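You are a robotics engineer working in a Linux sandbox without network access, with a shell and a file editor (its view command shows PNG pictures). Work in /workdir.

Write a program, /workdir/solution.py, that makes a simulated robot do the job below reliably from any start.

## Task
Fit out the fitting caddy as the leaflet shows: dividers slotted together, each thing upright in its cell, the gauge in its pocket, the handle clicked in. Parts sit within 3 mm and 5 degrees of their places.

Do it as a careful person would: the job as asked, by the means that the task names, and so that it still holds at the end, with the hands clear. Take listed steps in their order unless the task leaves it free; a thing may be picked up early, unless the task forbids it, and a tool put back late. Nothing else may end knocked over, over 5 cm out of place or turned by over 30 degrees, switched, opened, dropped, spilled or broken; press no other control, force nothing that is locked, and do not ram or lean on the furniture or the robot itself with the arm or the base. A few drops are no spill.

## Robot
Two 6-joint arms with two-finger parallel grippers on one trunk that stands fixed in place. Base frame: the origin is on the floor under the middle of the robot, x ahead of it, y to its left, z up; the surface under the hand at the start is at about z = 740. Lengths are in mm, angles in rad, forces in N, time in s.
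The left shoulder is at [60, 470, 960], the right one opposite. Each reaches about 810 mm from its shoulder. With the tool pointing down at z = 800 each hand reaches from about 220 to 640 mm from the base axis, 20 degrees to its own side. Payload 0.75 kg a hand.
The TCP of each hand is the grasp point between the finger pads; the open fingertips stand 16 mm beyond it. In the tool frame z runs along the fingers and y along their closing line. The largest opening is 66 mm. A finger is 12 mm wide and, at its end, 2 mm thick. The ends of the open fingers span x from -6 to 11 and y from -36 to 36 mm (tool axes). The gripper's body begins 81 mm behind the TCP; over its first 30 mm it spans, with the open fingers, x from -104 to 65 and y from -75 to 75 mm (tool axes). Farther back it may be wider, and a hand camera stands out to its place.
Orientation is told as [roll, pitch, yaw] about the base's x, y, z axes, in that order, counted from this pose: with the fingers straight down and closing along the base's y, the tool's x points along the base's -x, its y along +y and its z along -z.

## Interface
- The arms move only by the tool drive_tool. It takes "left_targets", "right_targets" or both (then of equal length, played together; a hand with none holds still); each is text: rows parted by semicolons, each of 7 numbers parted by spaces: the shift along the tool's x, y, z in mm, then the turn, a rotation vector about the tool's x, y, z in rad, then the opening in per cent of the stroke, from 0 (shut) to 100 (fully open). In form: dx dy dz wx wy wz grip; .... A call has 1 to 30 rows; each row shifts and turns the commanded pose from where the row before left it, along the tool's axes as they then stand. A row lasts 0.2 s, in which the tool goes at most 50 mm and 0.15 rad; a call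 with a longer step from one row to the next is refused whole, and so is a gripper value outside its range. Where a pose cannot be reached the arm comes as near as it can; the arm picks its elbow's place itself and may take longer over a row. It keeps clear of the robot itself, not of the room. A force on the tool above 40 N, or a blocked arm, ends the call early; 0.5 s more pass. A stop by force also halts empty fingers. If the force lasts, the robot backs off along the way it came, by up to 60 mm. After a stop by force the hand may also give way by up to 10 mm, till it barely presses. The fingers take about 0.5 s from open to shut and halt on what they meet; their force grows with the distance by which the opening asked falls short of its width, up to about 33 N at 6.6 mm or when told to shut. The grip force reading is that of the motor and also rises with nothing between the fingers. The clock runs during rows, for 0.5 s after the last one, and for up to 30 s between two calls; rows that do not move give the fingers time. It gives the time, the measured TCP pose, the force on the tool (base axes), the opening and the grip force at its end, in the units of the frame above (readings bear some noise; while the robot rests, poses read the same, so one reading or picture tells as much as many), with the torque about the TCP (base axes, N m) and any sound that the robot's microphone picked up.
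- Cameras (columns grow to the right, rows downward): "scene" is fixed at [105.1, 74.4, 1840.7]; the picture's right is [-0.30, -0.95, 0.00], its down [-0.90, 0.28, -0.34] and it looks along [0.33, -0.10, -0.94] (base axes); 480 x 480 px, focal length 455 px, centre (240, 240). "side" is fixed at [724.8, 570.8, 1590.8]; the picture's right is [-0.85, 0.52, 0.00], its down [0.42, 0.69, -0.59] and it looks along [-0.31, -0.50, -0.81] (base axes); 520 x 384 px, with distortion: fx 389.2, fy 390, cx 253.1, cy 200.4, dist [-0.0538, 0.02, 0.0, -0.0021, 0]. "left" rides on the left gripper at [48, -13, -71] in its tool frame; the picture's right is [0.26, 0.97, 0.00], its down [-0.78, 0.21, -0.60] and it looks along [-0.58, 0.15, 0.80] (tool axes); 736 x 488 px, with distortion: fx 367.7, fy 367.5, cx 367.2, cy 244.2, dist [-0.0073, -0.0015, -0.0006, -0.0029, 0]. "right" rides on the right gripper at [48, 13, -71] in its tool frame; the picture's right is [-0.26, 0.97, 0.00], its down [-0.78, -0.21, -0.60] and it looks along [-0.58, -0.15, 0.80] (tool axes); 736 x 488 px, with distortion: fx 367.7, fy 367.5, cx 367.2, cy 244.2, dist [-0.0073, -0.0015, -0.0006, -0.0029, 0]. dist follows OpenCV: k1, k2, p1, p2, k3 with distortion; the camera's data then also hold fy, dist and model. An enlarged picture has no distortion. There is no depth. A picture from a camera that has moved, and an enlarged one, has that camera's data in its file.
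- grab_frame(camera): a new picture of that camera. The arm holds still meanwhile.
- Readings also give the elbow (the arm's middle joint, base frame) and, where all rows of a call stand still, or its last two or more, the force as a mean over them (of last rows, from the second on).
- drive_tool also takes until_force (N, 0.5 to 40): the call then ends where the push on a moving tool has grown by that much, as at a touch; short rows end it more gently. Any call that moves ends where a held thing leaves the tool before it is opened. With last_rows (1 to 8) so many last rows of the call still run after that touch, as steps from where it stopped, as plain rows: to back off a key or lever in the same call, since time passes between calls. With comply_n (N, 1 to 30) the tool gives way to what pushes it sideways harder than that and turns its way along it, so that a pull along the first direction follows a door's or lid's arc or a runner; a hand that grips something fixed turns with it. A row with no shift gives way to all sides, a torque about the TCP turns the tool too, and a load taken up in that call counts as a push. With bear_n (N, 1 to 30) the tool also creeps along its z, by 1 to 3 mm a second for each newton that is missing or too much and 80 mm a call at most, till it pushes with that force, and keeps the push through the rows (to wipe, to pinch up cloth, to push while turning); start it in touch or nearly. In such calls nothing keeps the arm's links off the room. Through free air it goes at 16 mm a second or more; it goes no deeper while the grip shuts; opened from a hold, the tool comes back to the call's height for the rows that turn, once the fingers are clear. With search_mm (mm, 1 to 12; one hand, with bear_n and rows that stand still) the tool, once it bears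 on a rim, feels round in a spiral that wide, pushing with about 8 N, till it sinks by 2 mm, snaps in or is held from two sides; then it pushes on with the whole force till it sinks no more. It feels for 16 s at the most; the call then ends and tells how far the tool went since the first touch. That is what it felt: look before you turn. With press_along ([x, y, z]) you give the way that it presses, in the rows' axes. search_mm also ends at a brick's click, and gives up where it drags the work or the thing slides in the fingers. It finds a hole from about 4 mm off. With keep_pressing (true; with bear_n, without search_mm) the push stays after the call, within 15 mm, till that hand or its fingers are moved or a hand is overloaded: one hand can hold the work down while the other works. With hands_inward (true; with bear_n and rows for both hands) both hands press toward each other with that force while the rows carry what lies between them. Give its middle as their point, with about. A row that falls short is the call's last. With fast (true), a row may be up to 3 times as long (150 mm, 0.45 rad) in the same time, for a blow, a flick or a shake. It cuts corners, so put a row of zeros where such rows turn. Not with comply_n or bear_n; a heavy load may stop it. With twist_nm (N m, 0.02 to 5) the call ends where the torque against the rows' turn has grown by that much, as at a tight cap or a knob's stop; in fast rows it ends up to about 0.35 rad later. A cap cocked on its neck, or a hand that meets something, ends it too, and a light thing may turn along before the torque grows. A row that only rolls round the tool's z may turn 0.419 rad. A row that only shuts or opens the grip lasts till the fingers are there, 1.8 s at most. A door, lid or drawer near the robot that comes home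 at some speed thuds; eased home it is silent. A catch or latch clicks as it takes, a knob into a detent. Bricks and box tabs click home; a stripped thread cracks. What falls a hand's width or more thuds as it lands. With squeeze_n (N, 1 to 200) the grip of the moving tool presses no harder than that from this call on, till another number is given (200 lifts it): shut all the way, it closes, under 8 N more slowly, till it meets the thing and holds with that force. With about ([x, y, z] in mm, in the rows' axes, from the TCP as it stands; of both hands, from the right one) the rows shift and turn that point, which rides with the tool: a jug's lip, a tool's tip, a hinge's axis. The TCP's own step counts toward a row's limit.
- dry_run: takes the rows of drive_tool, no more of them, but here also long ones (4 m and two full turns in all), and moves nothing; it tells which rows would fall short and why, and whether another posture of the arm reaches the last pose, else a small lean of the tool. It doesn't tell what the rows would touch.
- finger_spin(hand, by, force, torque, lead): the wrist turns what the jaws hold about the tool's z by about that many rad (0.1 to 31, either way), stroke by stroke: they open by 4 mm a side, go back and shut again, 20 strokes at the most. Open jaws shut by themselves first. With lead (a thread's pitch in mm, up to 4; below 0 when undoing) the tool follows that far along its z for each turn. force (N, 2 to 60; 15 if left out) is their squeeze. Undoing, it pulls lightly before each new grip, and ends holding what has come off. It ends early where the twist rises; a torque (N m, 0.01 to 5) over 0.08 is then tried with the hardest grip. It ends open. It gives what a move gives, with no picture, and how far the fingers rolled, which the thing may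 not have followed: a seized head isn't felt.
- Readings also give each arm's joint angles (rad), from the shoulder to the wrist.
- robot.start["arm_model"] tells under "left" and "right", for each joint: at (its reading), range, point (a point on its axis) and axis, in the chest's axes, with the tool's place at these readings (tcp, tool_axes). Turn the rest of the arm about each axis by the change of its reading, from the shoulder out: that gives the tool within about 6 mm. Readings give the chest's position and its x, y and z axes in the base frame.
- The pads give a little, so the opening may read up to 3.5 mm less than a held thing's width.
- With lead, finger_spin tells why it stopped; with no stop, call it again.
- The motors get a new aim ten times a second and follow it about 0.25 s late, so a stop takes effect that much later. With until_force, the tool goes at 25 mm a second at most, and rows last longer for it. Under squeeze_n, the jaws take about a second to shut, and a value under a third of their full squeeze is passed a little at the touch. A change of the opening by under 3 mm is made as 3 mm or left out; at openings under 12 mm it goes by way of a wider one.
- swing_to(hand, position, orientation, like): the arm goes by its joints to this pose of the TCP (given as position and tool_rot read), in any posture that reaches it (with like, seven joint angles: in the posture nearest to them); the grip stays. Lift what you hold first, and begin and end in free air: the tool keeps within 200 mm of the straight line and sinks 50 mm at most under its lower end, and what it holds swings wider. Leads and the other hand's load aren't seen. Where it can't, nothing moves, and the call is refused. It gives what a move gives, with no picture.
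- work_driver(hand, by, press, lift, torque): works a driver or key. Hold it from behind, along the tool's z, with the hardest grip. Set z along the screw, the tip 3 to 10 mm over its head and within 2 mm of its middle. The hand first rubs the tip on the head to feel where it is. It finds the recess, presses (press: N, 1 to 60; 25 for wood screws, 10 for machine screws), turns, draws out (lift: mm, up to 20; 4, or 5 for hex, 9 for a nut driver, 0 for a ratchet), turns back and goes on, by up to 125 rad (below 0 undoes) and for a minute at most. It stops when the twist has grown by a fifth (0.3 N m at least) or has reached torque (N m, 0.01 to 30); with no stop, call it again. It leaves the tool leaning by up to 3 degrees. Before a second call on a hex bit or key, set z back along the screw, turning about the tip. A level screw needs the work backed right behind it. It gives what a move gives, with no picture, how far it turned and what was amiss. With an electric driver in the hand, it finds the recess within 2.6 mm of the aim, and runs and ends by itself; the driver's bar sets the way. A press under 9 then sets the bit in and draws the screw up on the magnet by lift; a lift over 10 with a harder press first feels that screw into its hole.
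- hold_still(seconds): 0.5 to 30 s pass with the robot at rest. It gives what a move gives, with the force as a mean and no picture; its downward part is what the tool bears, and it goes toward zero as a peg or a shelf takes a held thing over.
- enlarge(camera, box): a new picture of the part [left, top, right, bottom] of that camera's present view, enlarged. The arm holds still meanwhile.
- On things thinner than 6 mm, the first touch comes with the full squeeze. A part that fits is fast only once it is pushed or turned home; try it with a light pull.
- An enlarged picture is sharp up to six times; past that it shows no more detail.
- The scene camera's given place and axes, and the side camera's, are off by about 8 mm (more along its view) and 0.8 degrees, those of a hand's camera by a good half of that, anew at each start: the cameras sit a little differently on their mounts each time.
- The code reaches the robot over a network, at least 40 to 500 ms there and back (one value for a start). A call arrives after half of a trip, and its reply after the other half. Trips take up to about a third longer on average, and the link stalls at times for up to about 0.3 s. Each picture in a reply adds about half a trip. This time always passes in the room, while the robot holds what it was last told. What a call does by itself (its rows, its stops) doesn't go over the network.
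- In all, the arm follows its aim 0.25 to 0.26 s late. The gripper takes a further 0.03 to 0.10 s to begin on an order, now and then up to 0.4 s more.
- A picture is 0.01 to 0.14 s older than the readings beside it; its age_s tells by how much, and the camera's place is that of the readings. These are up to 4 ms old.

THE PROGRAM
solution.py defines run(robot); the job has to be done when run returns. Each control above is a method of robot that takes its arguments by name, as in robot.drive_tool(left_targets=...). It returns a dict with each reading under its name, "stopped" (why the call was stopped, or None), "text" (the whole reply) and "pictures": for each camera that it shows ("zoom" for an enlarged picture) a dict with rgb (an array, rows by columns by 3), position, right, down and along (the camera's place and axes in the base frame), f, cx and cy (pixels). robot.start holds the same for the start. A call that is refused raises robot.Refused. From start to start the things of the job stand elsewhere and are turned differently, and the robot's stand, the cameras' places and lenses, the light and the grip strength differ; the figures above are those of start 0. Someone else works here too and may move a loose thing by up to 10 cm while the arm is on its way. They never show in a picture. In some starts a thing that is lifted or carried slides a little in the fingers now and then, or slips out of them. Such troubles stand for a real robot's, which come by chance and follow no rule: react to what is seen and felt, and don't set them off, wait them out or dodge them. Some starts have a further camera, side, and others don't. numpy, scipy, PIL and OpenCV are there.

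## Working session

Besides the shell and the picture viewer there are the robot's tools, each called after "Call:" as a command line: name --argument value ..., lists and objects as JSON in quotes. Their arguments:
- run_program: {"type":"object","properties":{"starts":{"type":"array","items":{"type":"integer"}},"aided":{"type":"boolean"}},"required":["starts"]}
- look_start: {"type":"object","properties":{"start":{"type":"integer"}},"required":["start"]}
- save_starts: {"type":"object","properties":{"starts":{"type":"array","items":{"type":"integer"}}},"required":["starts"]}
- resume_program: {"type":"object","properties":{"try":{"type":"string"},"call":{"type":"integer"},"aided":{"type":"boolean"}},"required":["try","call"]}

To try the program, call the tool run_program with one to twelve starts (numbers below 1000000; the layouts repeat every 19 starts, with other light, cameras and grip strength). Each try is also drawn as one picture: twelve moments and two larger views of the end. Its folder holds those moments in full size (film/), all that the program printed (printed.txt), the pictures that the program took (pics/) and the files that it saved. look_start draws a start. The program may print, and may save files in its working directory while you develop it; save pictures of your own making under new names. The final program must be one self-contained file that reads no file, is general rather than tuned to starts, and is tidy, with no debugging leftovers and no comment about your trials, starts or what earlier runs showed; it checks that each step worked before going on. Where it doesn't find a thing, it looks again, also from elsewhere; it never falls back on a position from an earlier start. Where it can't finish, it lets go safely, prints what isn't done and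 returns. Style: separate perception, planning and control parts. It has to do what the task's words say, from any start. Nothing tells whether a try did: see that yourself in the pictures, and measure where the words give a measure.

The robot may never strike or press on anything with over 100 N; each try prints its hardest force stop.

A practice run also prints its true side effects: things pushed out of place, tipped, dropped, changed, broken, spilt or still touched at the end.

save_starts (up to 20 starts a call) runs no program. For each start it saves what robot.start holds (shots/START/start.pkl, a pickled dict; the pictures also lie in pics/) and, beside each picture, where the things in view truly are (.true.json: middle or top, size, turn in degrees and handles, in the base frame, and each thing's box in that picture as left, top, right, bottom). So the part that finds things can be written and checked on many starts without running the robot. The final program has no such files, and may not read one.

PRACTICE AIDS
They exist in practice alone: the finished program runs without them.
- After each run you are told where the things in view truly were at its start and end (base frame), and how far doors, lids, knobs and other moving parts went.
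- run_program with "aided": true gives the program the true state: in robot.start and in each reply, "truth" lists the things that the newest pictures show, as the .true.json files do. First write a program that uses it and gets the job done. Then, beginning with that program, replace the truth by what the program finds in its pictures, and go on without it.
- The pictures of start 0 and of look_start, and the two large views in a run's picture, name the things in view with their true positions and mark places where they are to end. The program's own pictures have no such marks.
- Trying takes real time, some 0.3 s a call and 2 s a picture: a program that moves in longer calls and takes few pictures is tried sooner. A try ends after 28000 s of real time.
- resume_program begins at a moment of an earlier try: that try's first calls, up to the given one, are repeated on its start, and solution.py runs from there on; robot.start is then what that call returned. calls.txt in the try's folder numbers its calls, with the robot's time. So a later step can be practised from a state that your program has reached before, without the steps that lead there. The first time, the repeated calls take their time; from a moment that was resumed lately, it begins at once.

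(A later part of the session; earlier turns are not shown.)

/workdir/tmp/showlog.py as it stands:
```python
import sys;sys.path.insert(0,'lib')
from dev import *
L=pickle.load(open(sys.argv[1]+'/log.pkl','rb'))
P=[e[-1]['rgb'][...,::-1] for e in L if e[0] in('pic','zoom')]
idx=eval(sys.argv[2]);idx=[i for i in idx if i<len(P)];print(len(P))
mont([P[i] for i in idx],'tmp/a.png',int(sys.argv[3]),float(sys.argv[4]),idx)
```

View /workdir/tmp/a.png

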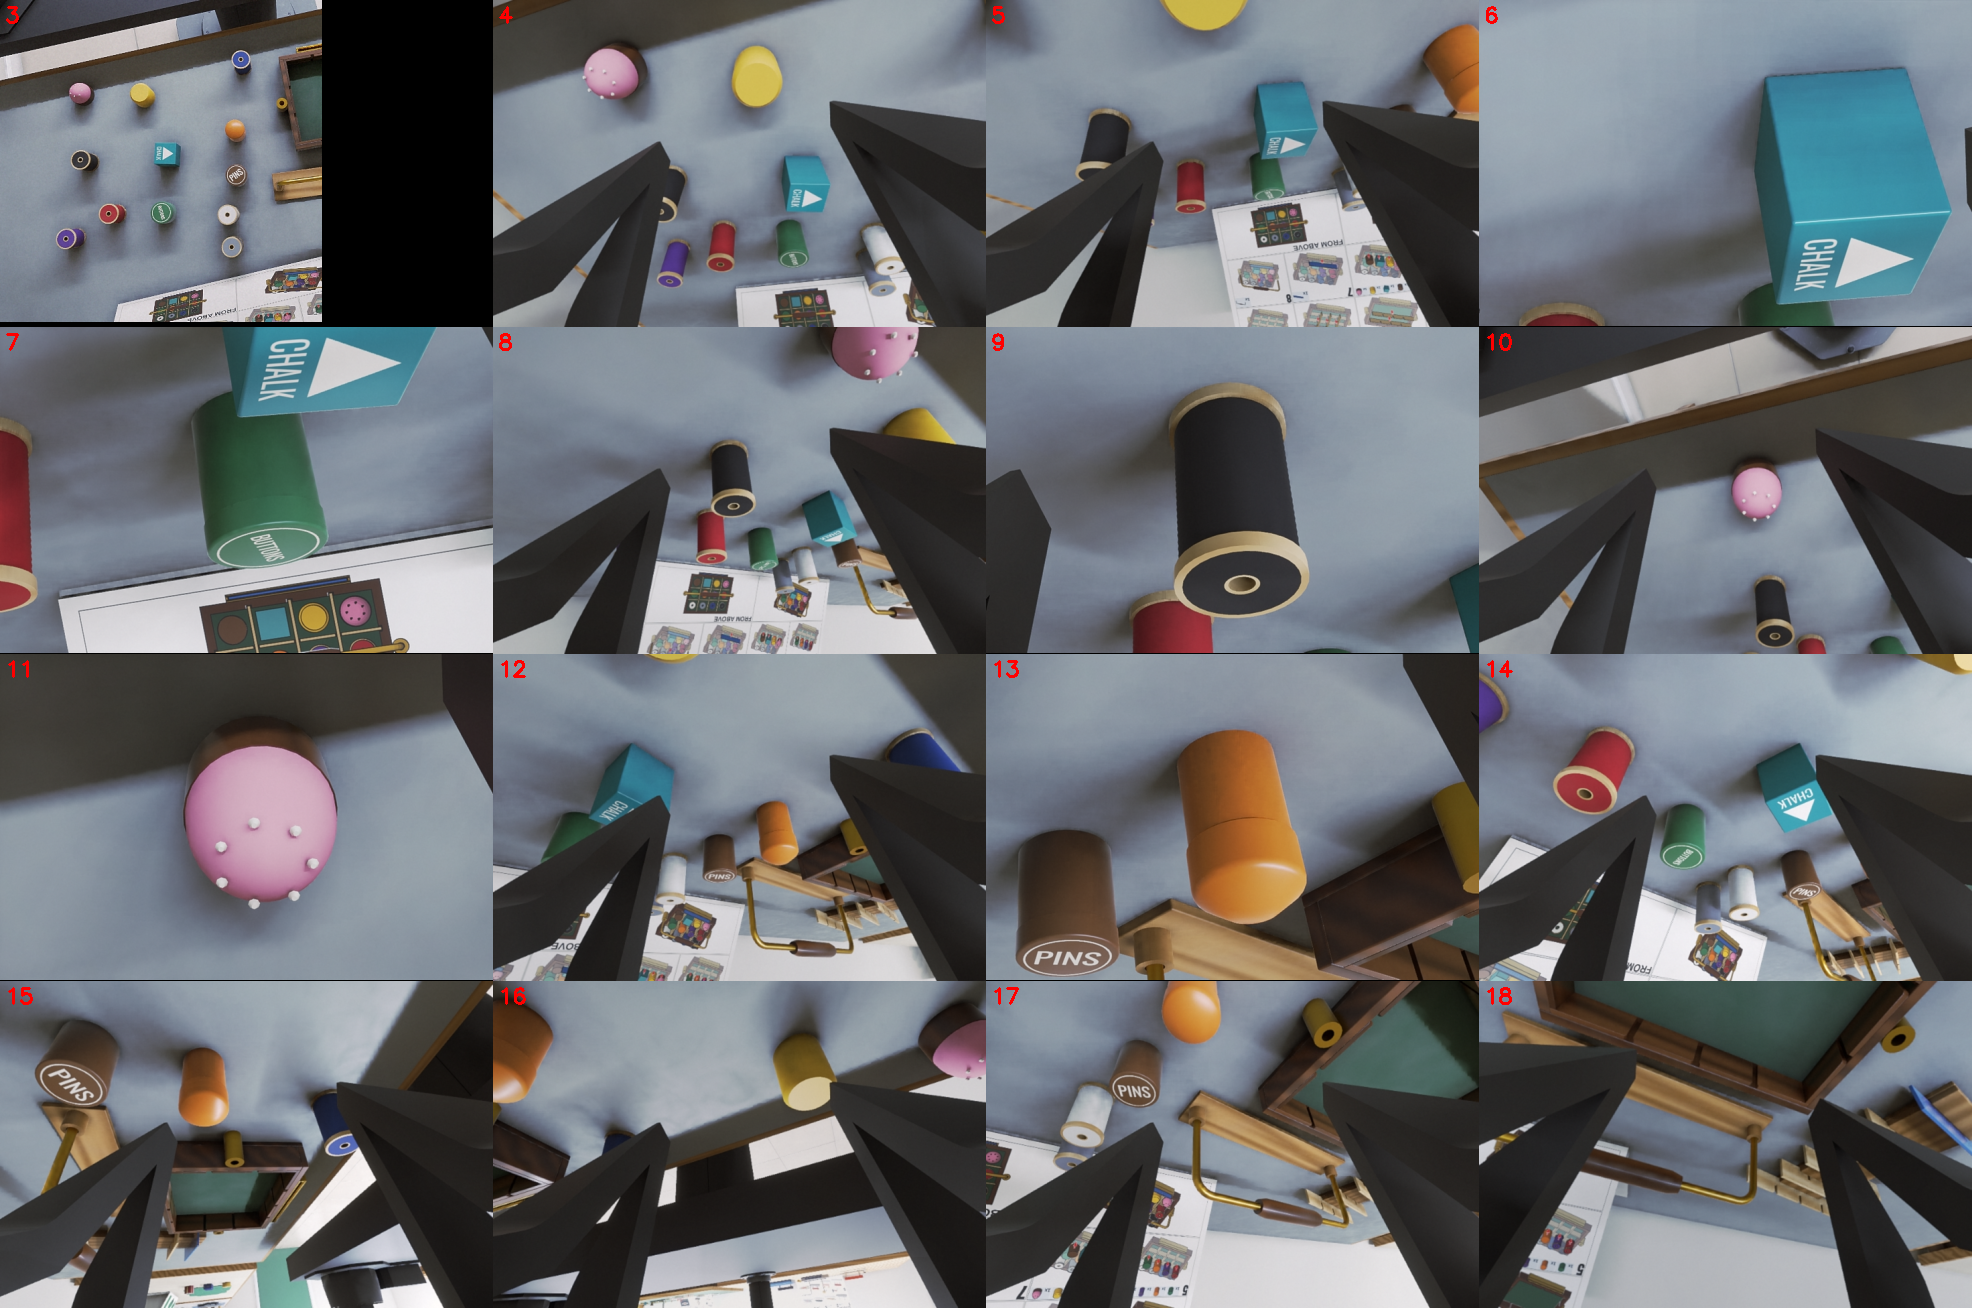

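```bash
cd /workdir; python3 tmp/showlog.py runs/006_start18 "[1,2,20,21,23,24,26,27,28,29,30,32]" 3 0.85
```

```text
33
```

View /workdir/tmp/a.png

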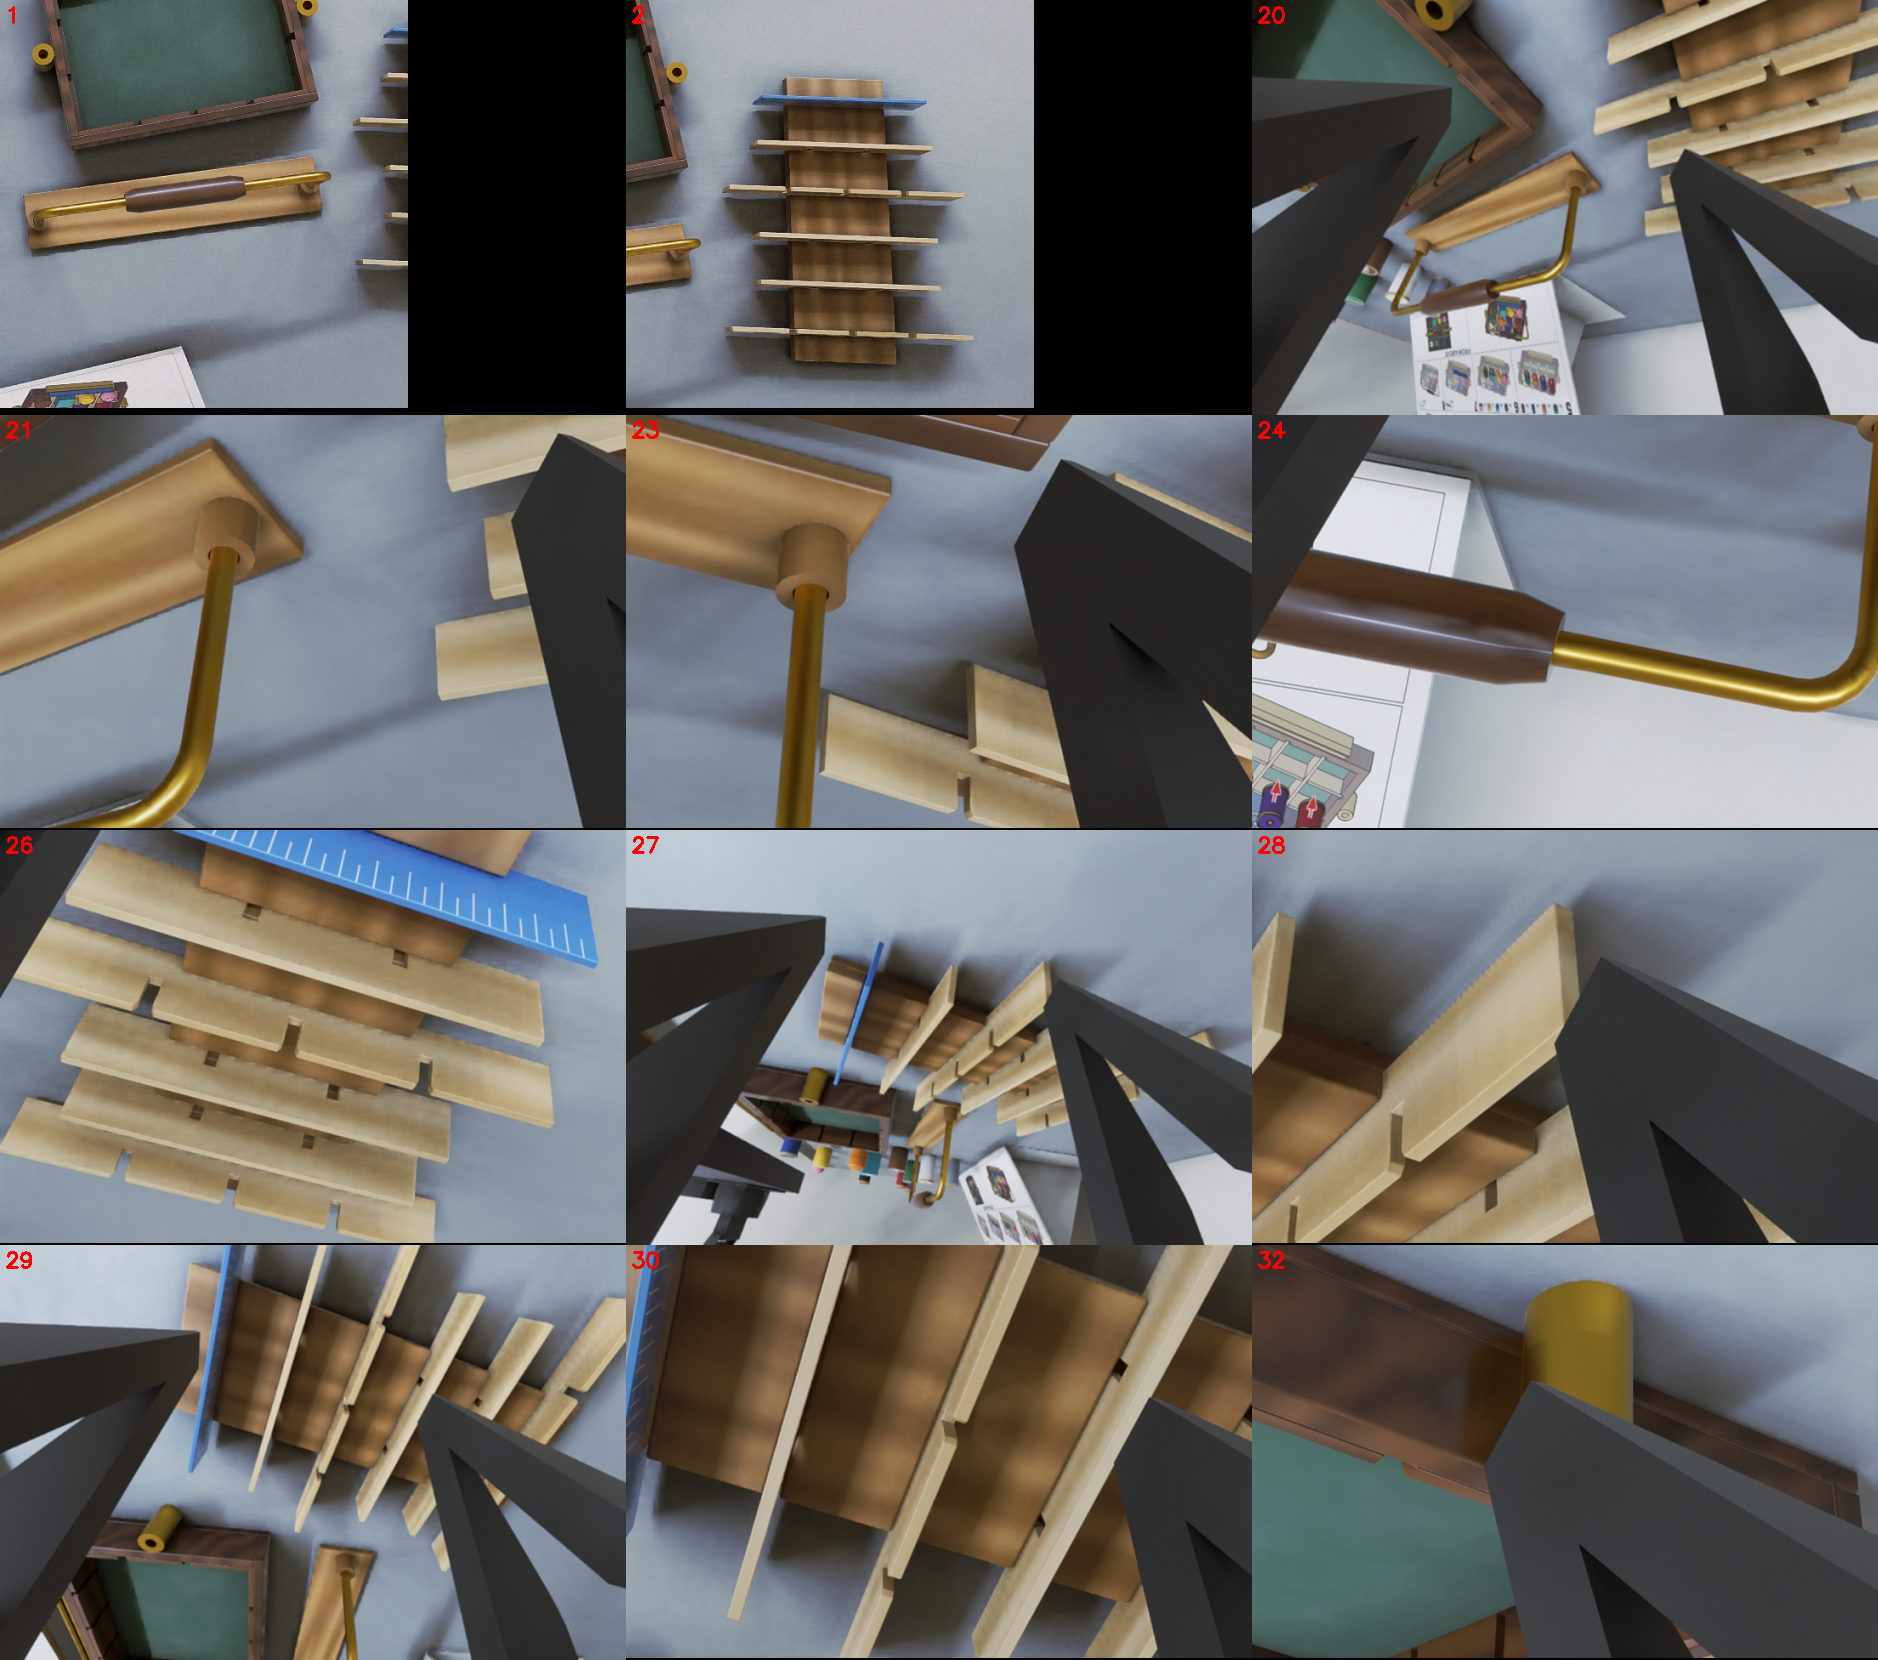

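```bash
cd /workdir && ls -la . lib tmp runs
```

```text
.:
total 40
drwxr-xr-x  8 agent agent 4096 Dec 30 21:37 .
drwxr-xr-x 22 root  root  4096 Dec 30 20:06 ..
drwxr-xr-x  3 agent agent 4096 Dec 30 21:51 lib
drwxr-xr-x  2 agent agent 4096 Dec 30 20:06 pics
drwxr-xr-x  7 agent agent 4096 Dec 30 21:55 runs
drwxr-xr-x 21 agent agent 4096 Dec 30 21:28 shots
-rw-r--r--  1 agent agent 1723 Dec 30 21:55 solution.py
drwxr-xr-x  3 agent agent 4096 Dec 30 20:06 start0
drwxr-xr-x  2 agent agent 4096 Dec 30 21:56 tmp

lib:
total 56
drwxr-xr-x 3 agent agent  4096 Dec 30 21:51 .
drwxr-xr-x 8 agent agent  4096 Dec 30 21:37 ..
drwxr-xr-x 2 agent agent  4096 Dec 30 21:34 __pycache__
-rw-r--r-- 1 agent agent  4704 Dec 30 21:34 base.py
-rw-r--r-- 1 agent agent  2483 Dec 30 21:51 dev.py
-rw-r--r-- 1 agent agent 13058 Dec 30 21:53 fit.py
-rw-r--r-- 1 agent agent  2248 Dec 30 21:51 geom.py
-rw-r--r-- 1 agent agent   961 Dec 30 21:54 parts.py
-rw-r--r-- 1 agent agent  7309 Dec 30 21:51 solids.py

runs:
total 28
drwxr-xr-x 7 agent agent 4096 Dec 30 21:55 .
drwxr-xr-x 8 agent agent 4096 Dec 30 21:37 ..
drwxr-xr-x 3 agent agent 4096 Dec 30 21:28 002_start1
drwxr-xr-x 4 agent agent 4096 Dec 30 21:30 003_start5
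drwxr-xr-x 4 agent agent 4096 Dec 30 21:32 004_start5
drwxr-xr-x 4 agent agent 4096 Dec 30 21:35 005_start18
drwxr-xr-x 4 agent agent 4096 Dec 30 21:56 006_start18

tmp:
total 5756
drwxr-xr-x 2 agent agent    4096 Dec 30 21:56 .
drwxr-xr-x 8 agent agent    4096 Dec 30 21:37 ..
-rw-r--r-- 1 agent agent 3332159 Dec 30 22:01 a.png
-rw-r--r-- 1 agent agent 2514975 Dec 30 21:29 b.png
-rw-r--r-- 1 agent agent    2729 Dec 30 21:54 cad.py
-rw-r--r-- 1 agent agent     841 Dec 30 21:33 f0.py
-rw-r--r-- 1 agent agent    1841 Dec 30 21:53 fing.py
-rw-r--r-- 1 agent agent     522 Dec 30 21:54 fing2.py
-rw-r--r-- 1 agent agent    1248 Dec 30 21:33 k0.py
-rw-r--r-- 1 agent agent     830 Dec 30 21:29 mont.py
-rw-r--r-- 1 agent agent     313 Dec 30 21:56 showlog.py
-rw-r--r-- 1 agent agent     977 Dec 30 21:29 tr.py
```

```bash
cd /workdir && cat lib/geom.py lib/solids.py lib/parts.py
```

```text
import itertools

import cv2
import numpy as np
from scipy.spatial import ConvexHull
from scipy.spatial.transform import Rotation

# ======================================================================================
# Geometry. Lengths are in mm, angles in rad, poses are 4 x 4 matrices.
# ======================================================================================

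DEG = np.pi / 180
X, Y, Z = np.eye(3)
DOWN = np.diag([-1.0, 1.0, -1.0])       # the tool's axes at roll = pitch = yaw = 0
TABLE = 740.0
norm = np.linalg.norm


def unit(v):
    v = np.asarray(v, float)
    return v / np.maximum(norm(v, axis=-1, keepdims=True), 1e-12)


def turn(rotvec):
    return cv2.Rodrigues(np.array(rotvec, float).reshape(3, 1))[0]


def rotvec(R):
    return Rotation.from_matrix(R).as_rotvec()


def pose(R=np.eye(3), p=(0, 0, 0)):
    T = np.eye(4)
    T[:3, :3], T[:3, 3] = R, p
    return T


def shift(x, y, z):
    return pose(p=(x, y, z))


def upright(x, y, z, yaw=0.0):
    return pose(turn(Z * yaw), (x, y, z))


def inv(T):
    return pose(T[:3, :3].T, -T[:3, :3].T @ T[:3, 3])


def apply(T, points):
    return np.asarray(points, float) @ T[:3, :3].T + T[:3, 3]


def nudged(T, twist):
    """T shifted by twist[:3] and turned about its own origin by twist[3:], in base axes."""
    return pose(turn(twist[3:]) @ T[:3, :3], T[:3, 3] + twist[:3])


def twist_between(A, B):
    """The twist for which nudged(A, twist) is B."""
    return np.r_[B[:3, 3] - A[:3, 3], rotvec(B[:3, :3] @ A[:3, :3].T)]


def nearest_rotation(M):
    U, _, V = np.linalg.svd(M)
    return U @ V


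def yaw_of(T):
    return np.arctan2(T[1, 0], T[0, 0])


def tilt_of(T):
    return np.arccos(np.clip(T[2, 2], -1, 1))


def wrap(angle, period=2 * np.pi):
    return (angle + period / 2) % period - period / 2


def cross_matrix(v):
    return np.cross(np.eye(3), v)


def spread(mm, deg, axes=np.eye(3), lever=(0, 0, 0)):
    """Twists (columns) that span one standard deviation of a pose: shifts along `axes` and
    turns about them, through a point that lies `lever` from the pose's origin."""
    S = np.zeros((6, 6))
    S[:3, :3] = axes * mm
    S[3:, 3:] = axes * np.multiply(deg, DEG)
    S[:3, 3:] = cross_matrix(lever) @ S[3:, 3:]
    return S
from geom import *

# ======================================================================================
# Solids: what parts are made of, for casting rays and for drawing their edges.
# ======================================================================================


class Block:
    """The convex hull of some points."""

    def __init__(self, points, material, drawn=True):
        self.points, self.material = np.array(points, float), material
        self.planes = np.unique(ConvexHull(self.points).equations.round(7), axis=0)
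        on = (abs(self.points @ self.planes[:, :3].T + self.planes[:, 3]) < 1e-4).astype(int)
        self.edges = self.points[np.argwhere(np.triu(on @ on.T >= 2, 1) & drawn)]
        self.centre = (self.points.min(0) + self.points.max(0)) / 2
        self.radius = norm(self.points - self.centre, axis=1).max()

    def hit(self, eye, rays):
        slope = rays @ self.planes[:, :3].T
        slope[abs(slope) < 1e-12] = 1e-12
        t = -(self.planes[:, :3] @ eye + self.planes[:, 3]) / slope
        entry = np.where(slope < 0, t, -np.inf)
        near, far = entry.max(1), np.where(slope > 0, t, np.inf).min(1)
        depth = np.where((near < far) & (far > 0), np.maximum(near, 0), np.inf)
        return depth, self.planes[entry.argmax(1), :3]

    def segments(self, eye):
        return self.edges

    def distance(self, points):
        return (points @ self.planes[:, :3].T + self.planes[:, 3]).max(1)


class Round:
    """A cylinder or the frustum of a cone, from point a to point b."""

    def __init__(self, a, b, radius_a, radius_b, material, rims=(0, 1), drawn=True):
        self.a, self.b = np.array(a, float), np.array(b, float)
        self.radii, self.material = (radius_a, radius_b), material
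        self.length, self.axis = norm(self.b - self.a), unit(self.b - self.a)
        self.taper = (radius_b - radius_a) / self.length
        self.centre, self.radius = (self.a + self.b) / 2, np.hypot(self.length / 2, max(self.radii))
        self.rims, self.drawn = rims if drawn else (), drawn

    def hit(self, eye, rays):
        eye = eye - self.a
        h0, dh = eye @ self.axis, rays @ self.axis
        dh[abs(dh) < 1e-12] = 1e-12
        p0, dp = eye - h0 * self.axis, rays - dh[:, None] * self.axis
        r0, dr = self.radii[0] + self.taper * h0, self.taper * dh
        a, b, c = (dp * dp).sum(1) - dr * dr + 1e-12, dp @ p0 - r0 * dr, p0 @ p0 - r0 * r0
        square = b * b - a * c
        t = (-b - np.sqrt(np.maximum(square, 0))) / a
        depth = np.where((square > 0) & (t > 0) & (abs(h0 + t * dh - self.length / 2) < self.length / 2), t, np.inf)
        normal = unit(unit(p0 + t[:, None] * dp) - self.taper * self.axis)
        if not 0 <= h0 <= self.length:
            end = int(h0 > 0)
            t = (end * self.length - h0) / dh
            on_cap = (t > 0) & (norm(p0 + t[:, None] * dp, axis=1) < self.radii[end])
            depth[on_cap], normal[on_cap] = t[on_cap], self.axis * (2 * end - 1)
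        return depth, normal

    def segments(self, eye):
        """Short tangents of the rims, and the two lines of the outline as seen from the eye."""
        height = (eye - self.a) @ self.axis
        aside = eye - self.a - height * self.axis
        u = unit(aside)
        v = np.cross(self.axis, u)
        found = [np.zeros((0, 2, 3))]
        for end in self.rims:
            r = self.radii[end]
            count = int(np.clip(2.5 * r, 12, 44))
            angle = (np.arange(count)[:, None] + 0.5) * 2 * np.pi / count
            middle = (self.a, self.b)[end] + r * (np.cos(angle) * u + np.sin(angle) * v)
            half = r * np.pi / count * (np.cos(angle) * v - np.sin(angle) * u)
            found.append(np.stack([middle - half, middle + half], 1))
        cosine = (self.radii[0] + self.taper * height) / max(norm(aside), 1e-9)
        if self.drawn and abs(cosine) < 1:
            for sine in (np.sqrt(1 - cosine ** 2), -np.sqrt(1 - cosine ** 2)):
                out = cosine * u + sine * v
                found.append([[self.a + self.radii[0] * out, self.b + self.radii[1] * out]])
        return np.concatenate(found)

    def distance(self, points):
        height = (points - self.a) @ self.axis
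        radial = norm(points - self.a - height[:, None] * self.axis, axis=1)
        radial -= self.radii[0] + self.taper * np.clip(height, 0, self.length)
        axial = abs(height - self.length / 2) - self.length / 2
        return np.where((radial > 0) & (axial > 0), np.hypot(radial, axial), np.maximum(radial, axial))


def box(xs, ys, zs, material, drawn=True):
    return Block(list(itertools.product(xs, ys, zs)), material, drawn)


def prism(outline, axis, span, material):
    """A convex outline drawn out along the axis with the given index."""
    return Block([np.insert(np.array(p, float), axis, s) for p in outline for s in span], material)


def lathe(profile, material, x=0.0, y=0.0):
    """An upright solid of revolution from a list of (radius, height)."""
    return [Round((x, y, h0), (x, y, h1), r0, r1, material, rims=(0, 1) if i == 0 else (1,))
            for i, ((r0, h0), (r1, h1)) in enumerate(zip(profile, profile[1:]))]


def disc(radius, height, material, x=0.0, y=0.0):
    """A round mark on a level face."""
    return Round((x, y, height - 0.05), (x, y, height), radius, radius, material, rims=(1,))


class Body:
    """A list of solids at a pose."""

    def __init__(self, name, solids, T=np.eye(4)):
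        self.name, self.T = name, T
        self.set_solids(solids)

    def set_solids(self, solids):
        self.solids = solids
        self.centres = np.array([s.centre for s in solids])
        self.radii = np.array([s.radius for s in solids])
        self.centre = (self.centres.min(0) + self.centres.max(0)) / 2
        self.radius = (norm(self.centres - self.centre, axis=1) + self.radii).max()

    @property
    def p(self):
        return self.T[:3, 3]

    def distance(self, points):
        """Signed distances of points (base frame) from the body; a lower bound beyond corners."""
        local = apply(inv(self.T), points)
        return np.min([s.distance(local) for s in self.solids], axis=0)


def cast(bodies, eye, rays):
    """For unit rays from the eye: depth, normal, material and body index of the first hit."""
    count = len(rays)
    depth, normal = np.full(count, np.inf), np.tile(Z, (count, 1))
    material, owner = np.full(count, 'table', object), np.full(count, -1)
    for index, body in enumerate(bodies):
        R, origin = body.T[:3, :3], apply(inv(body.T), eye)
        local, to_centre = rays @ R, body.centre - origin
        near = np.flatnonzero(to_centre @ to_centre - np.maximum(local @ to_centre, 0) ** 2 < body.radius ** 2)
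        if not len(near):
            continue
        offsets = body.centres - origin
        passing = (offsets ** 2).sum(1) - (local[near] @ offsets.T) ** 2 < body.radii ** 2
        for k in np.flatnonzero(passing.any(0)):
            rows = near[passing[:, k]]
            t, n = body.solids[k].hit(origin, local[rows])
            closer = t < depth[rows]
            rows = rows[closer]
            depth[rows], normal[rows] = t[closer], n[closer] @ R.T
            material[rows], owner[rows] = body.solids[k].material, index
    return depth, normal, material, owner
from solids import *
COLOURS = dict(table=(140,150,165), robot=(45,45,48), finger=(48,48,52), walnut=(95,65,50), felt=(62,100,85),
   brass=(170,130,40), hole=(50,32,10), maple=(200,178,135), oak=(165,122,75), gauge=(75,130,205))

def finger_solids(gap, material='finger'):
    corners = [(-1.1, 0, 15.9), (8.8, 0, 15.9), (-1.1, 1.4, 15.9), (8.8, 1.4, 15.9),
               (-22, 5.5, -45), (20.4, 6.7, -45), (-14, 27.6, -45), (21.2, 27.6, -45)]
    out = []
    for side in (-1, 1):
        blade = Block([(x, side * (y + gap / 2), z) for x, y, z in corners], material)
        blade.edges = blade.points[[[0, 1], [0, 4], [1, 5], [3, 7]]]
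        out += [blade, Block([(x, side * (y + gap / 2), z) for x, y, z in
                              [(-22, 5.5, -45), (25, 6, -45), (-14, 28, -45), (25, 28, -45),
                               (-34, 7, -81), (34, 7, -81), (-30, 42, -81), (34, 42, -81), (30, 7, -54), (30, 34, -54)]], 'robot', False)]
    return out
```

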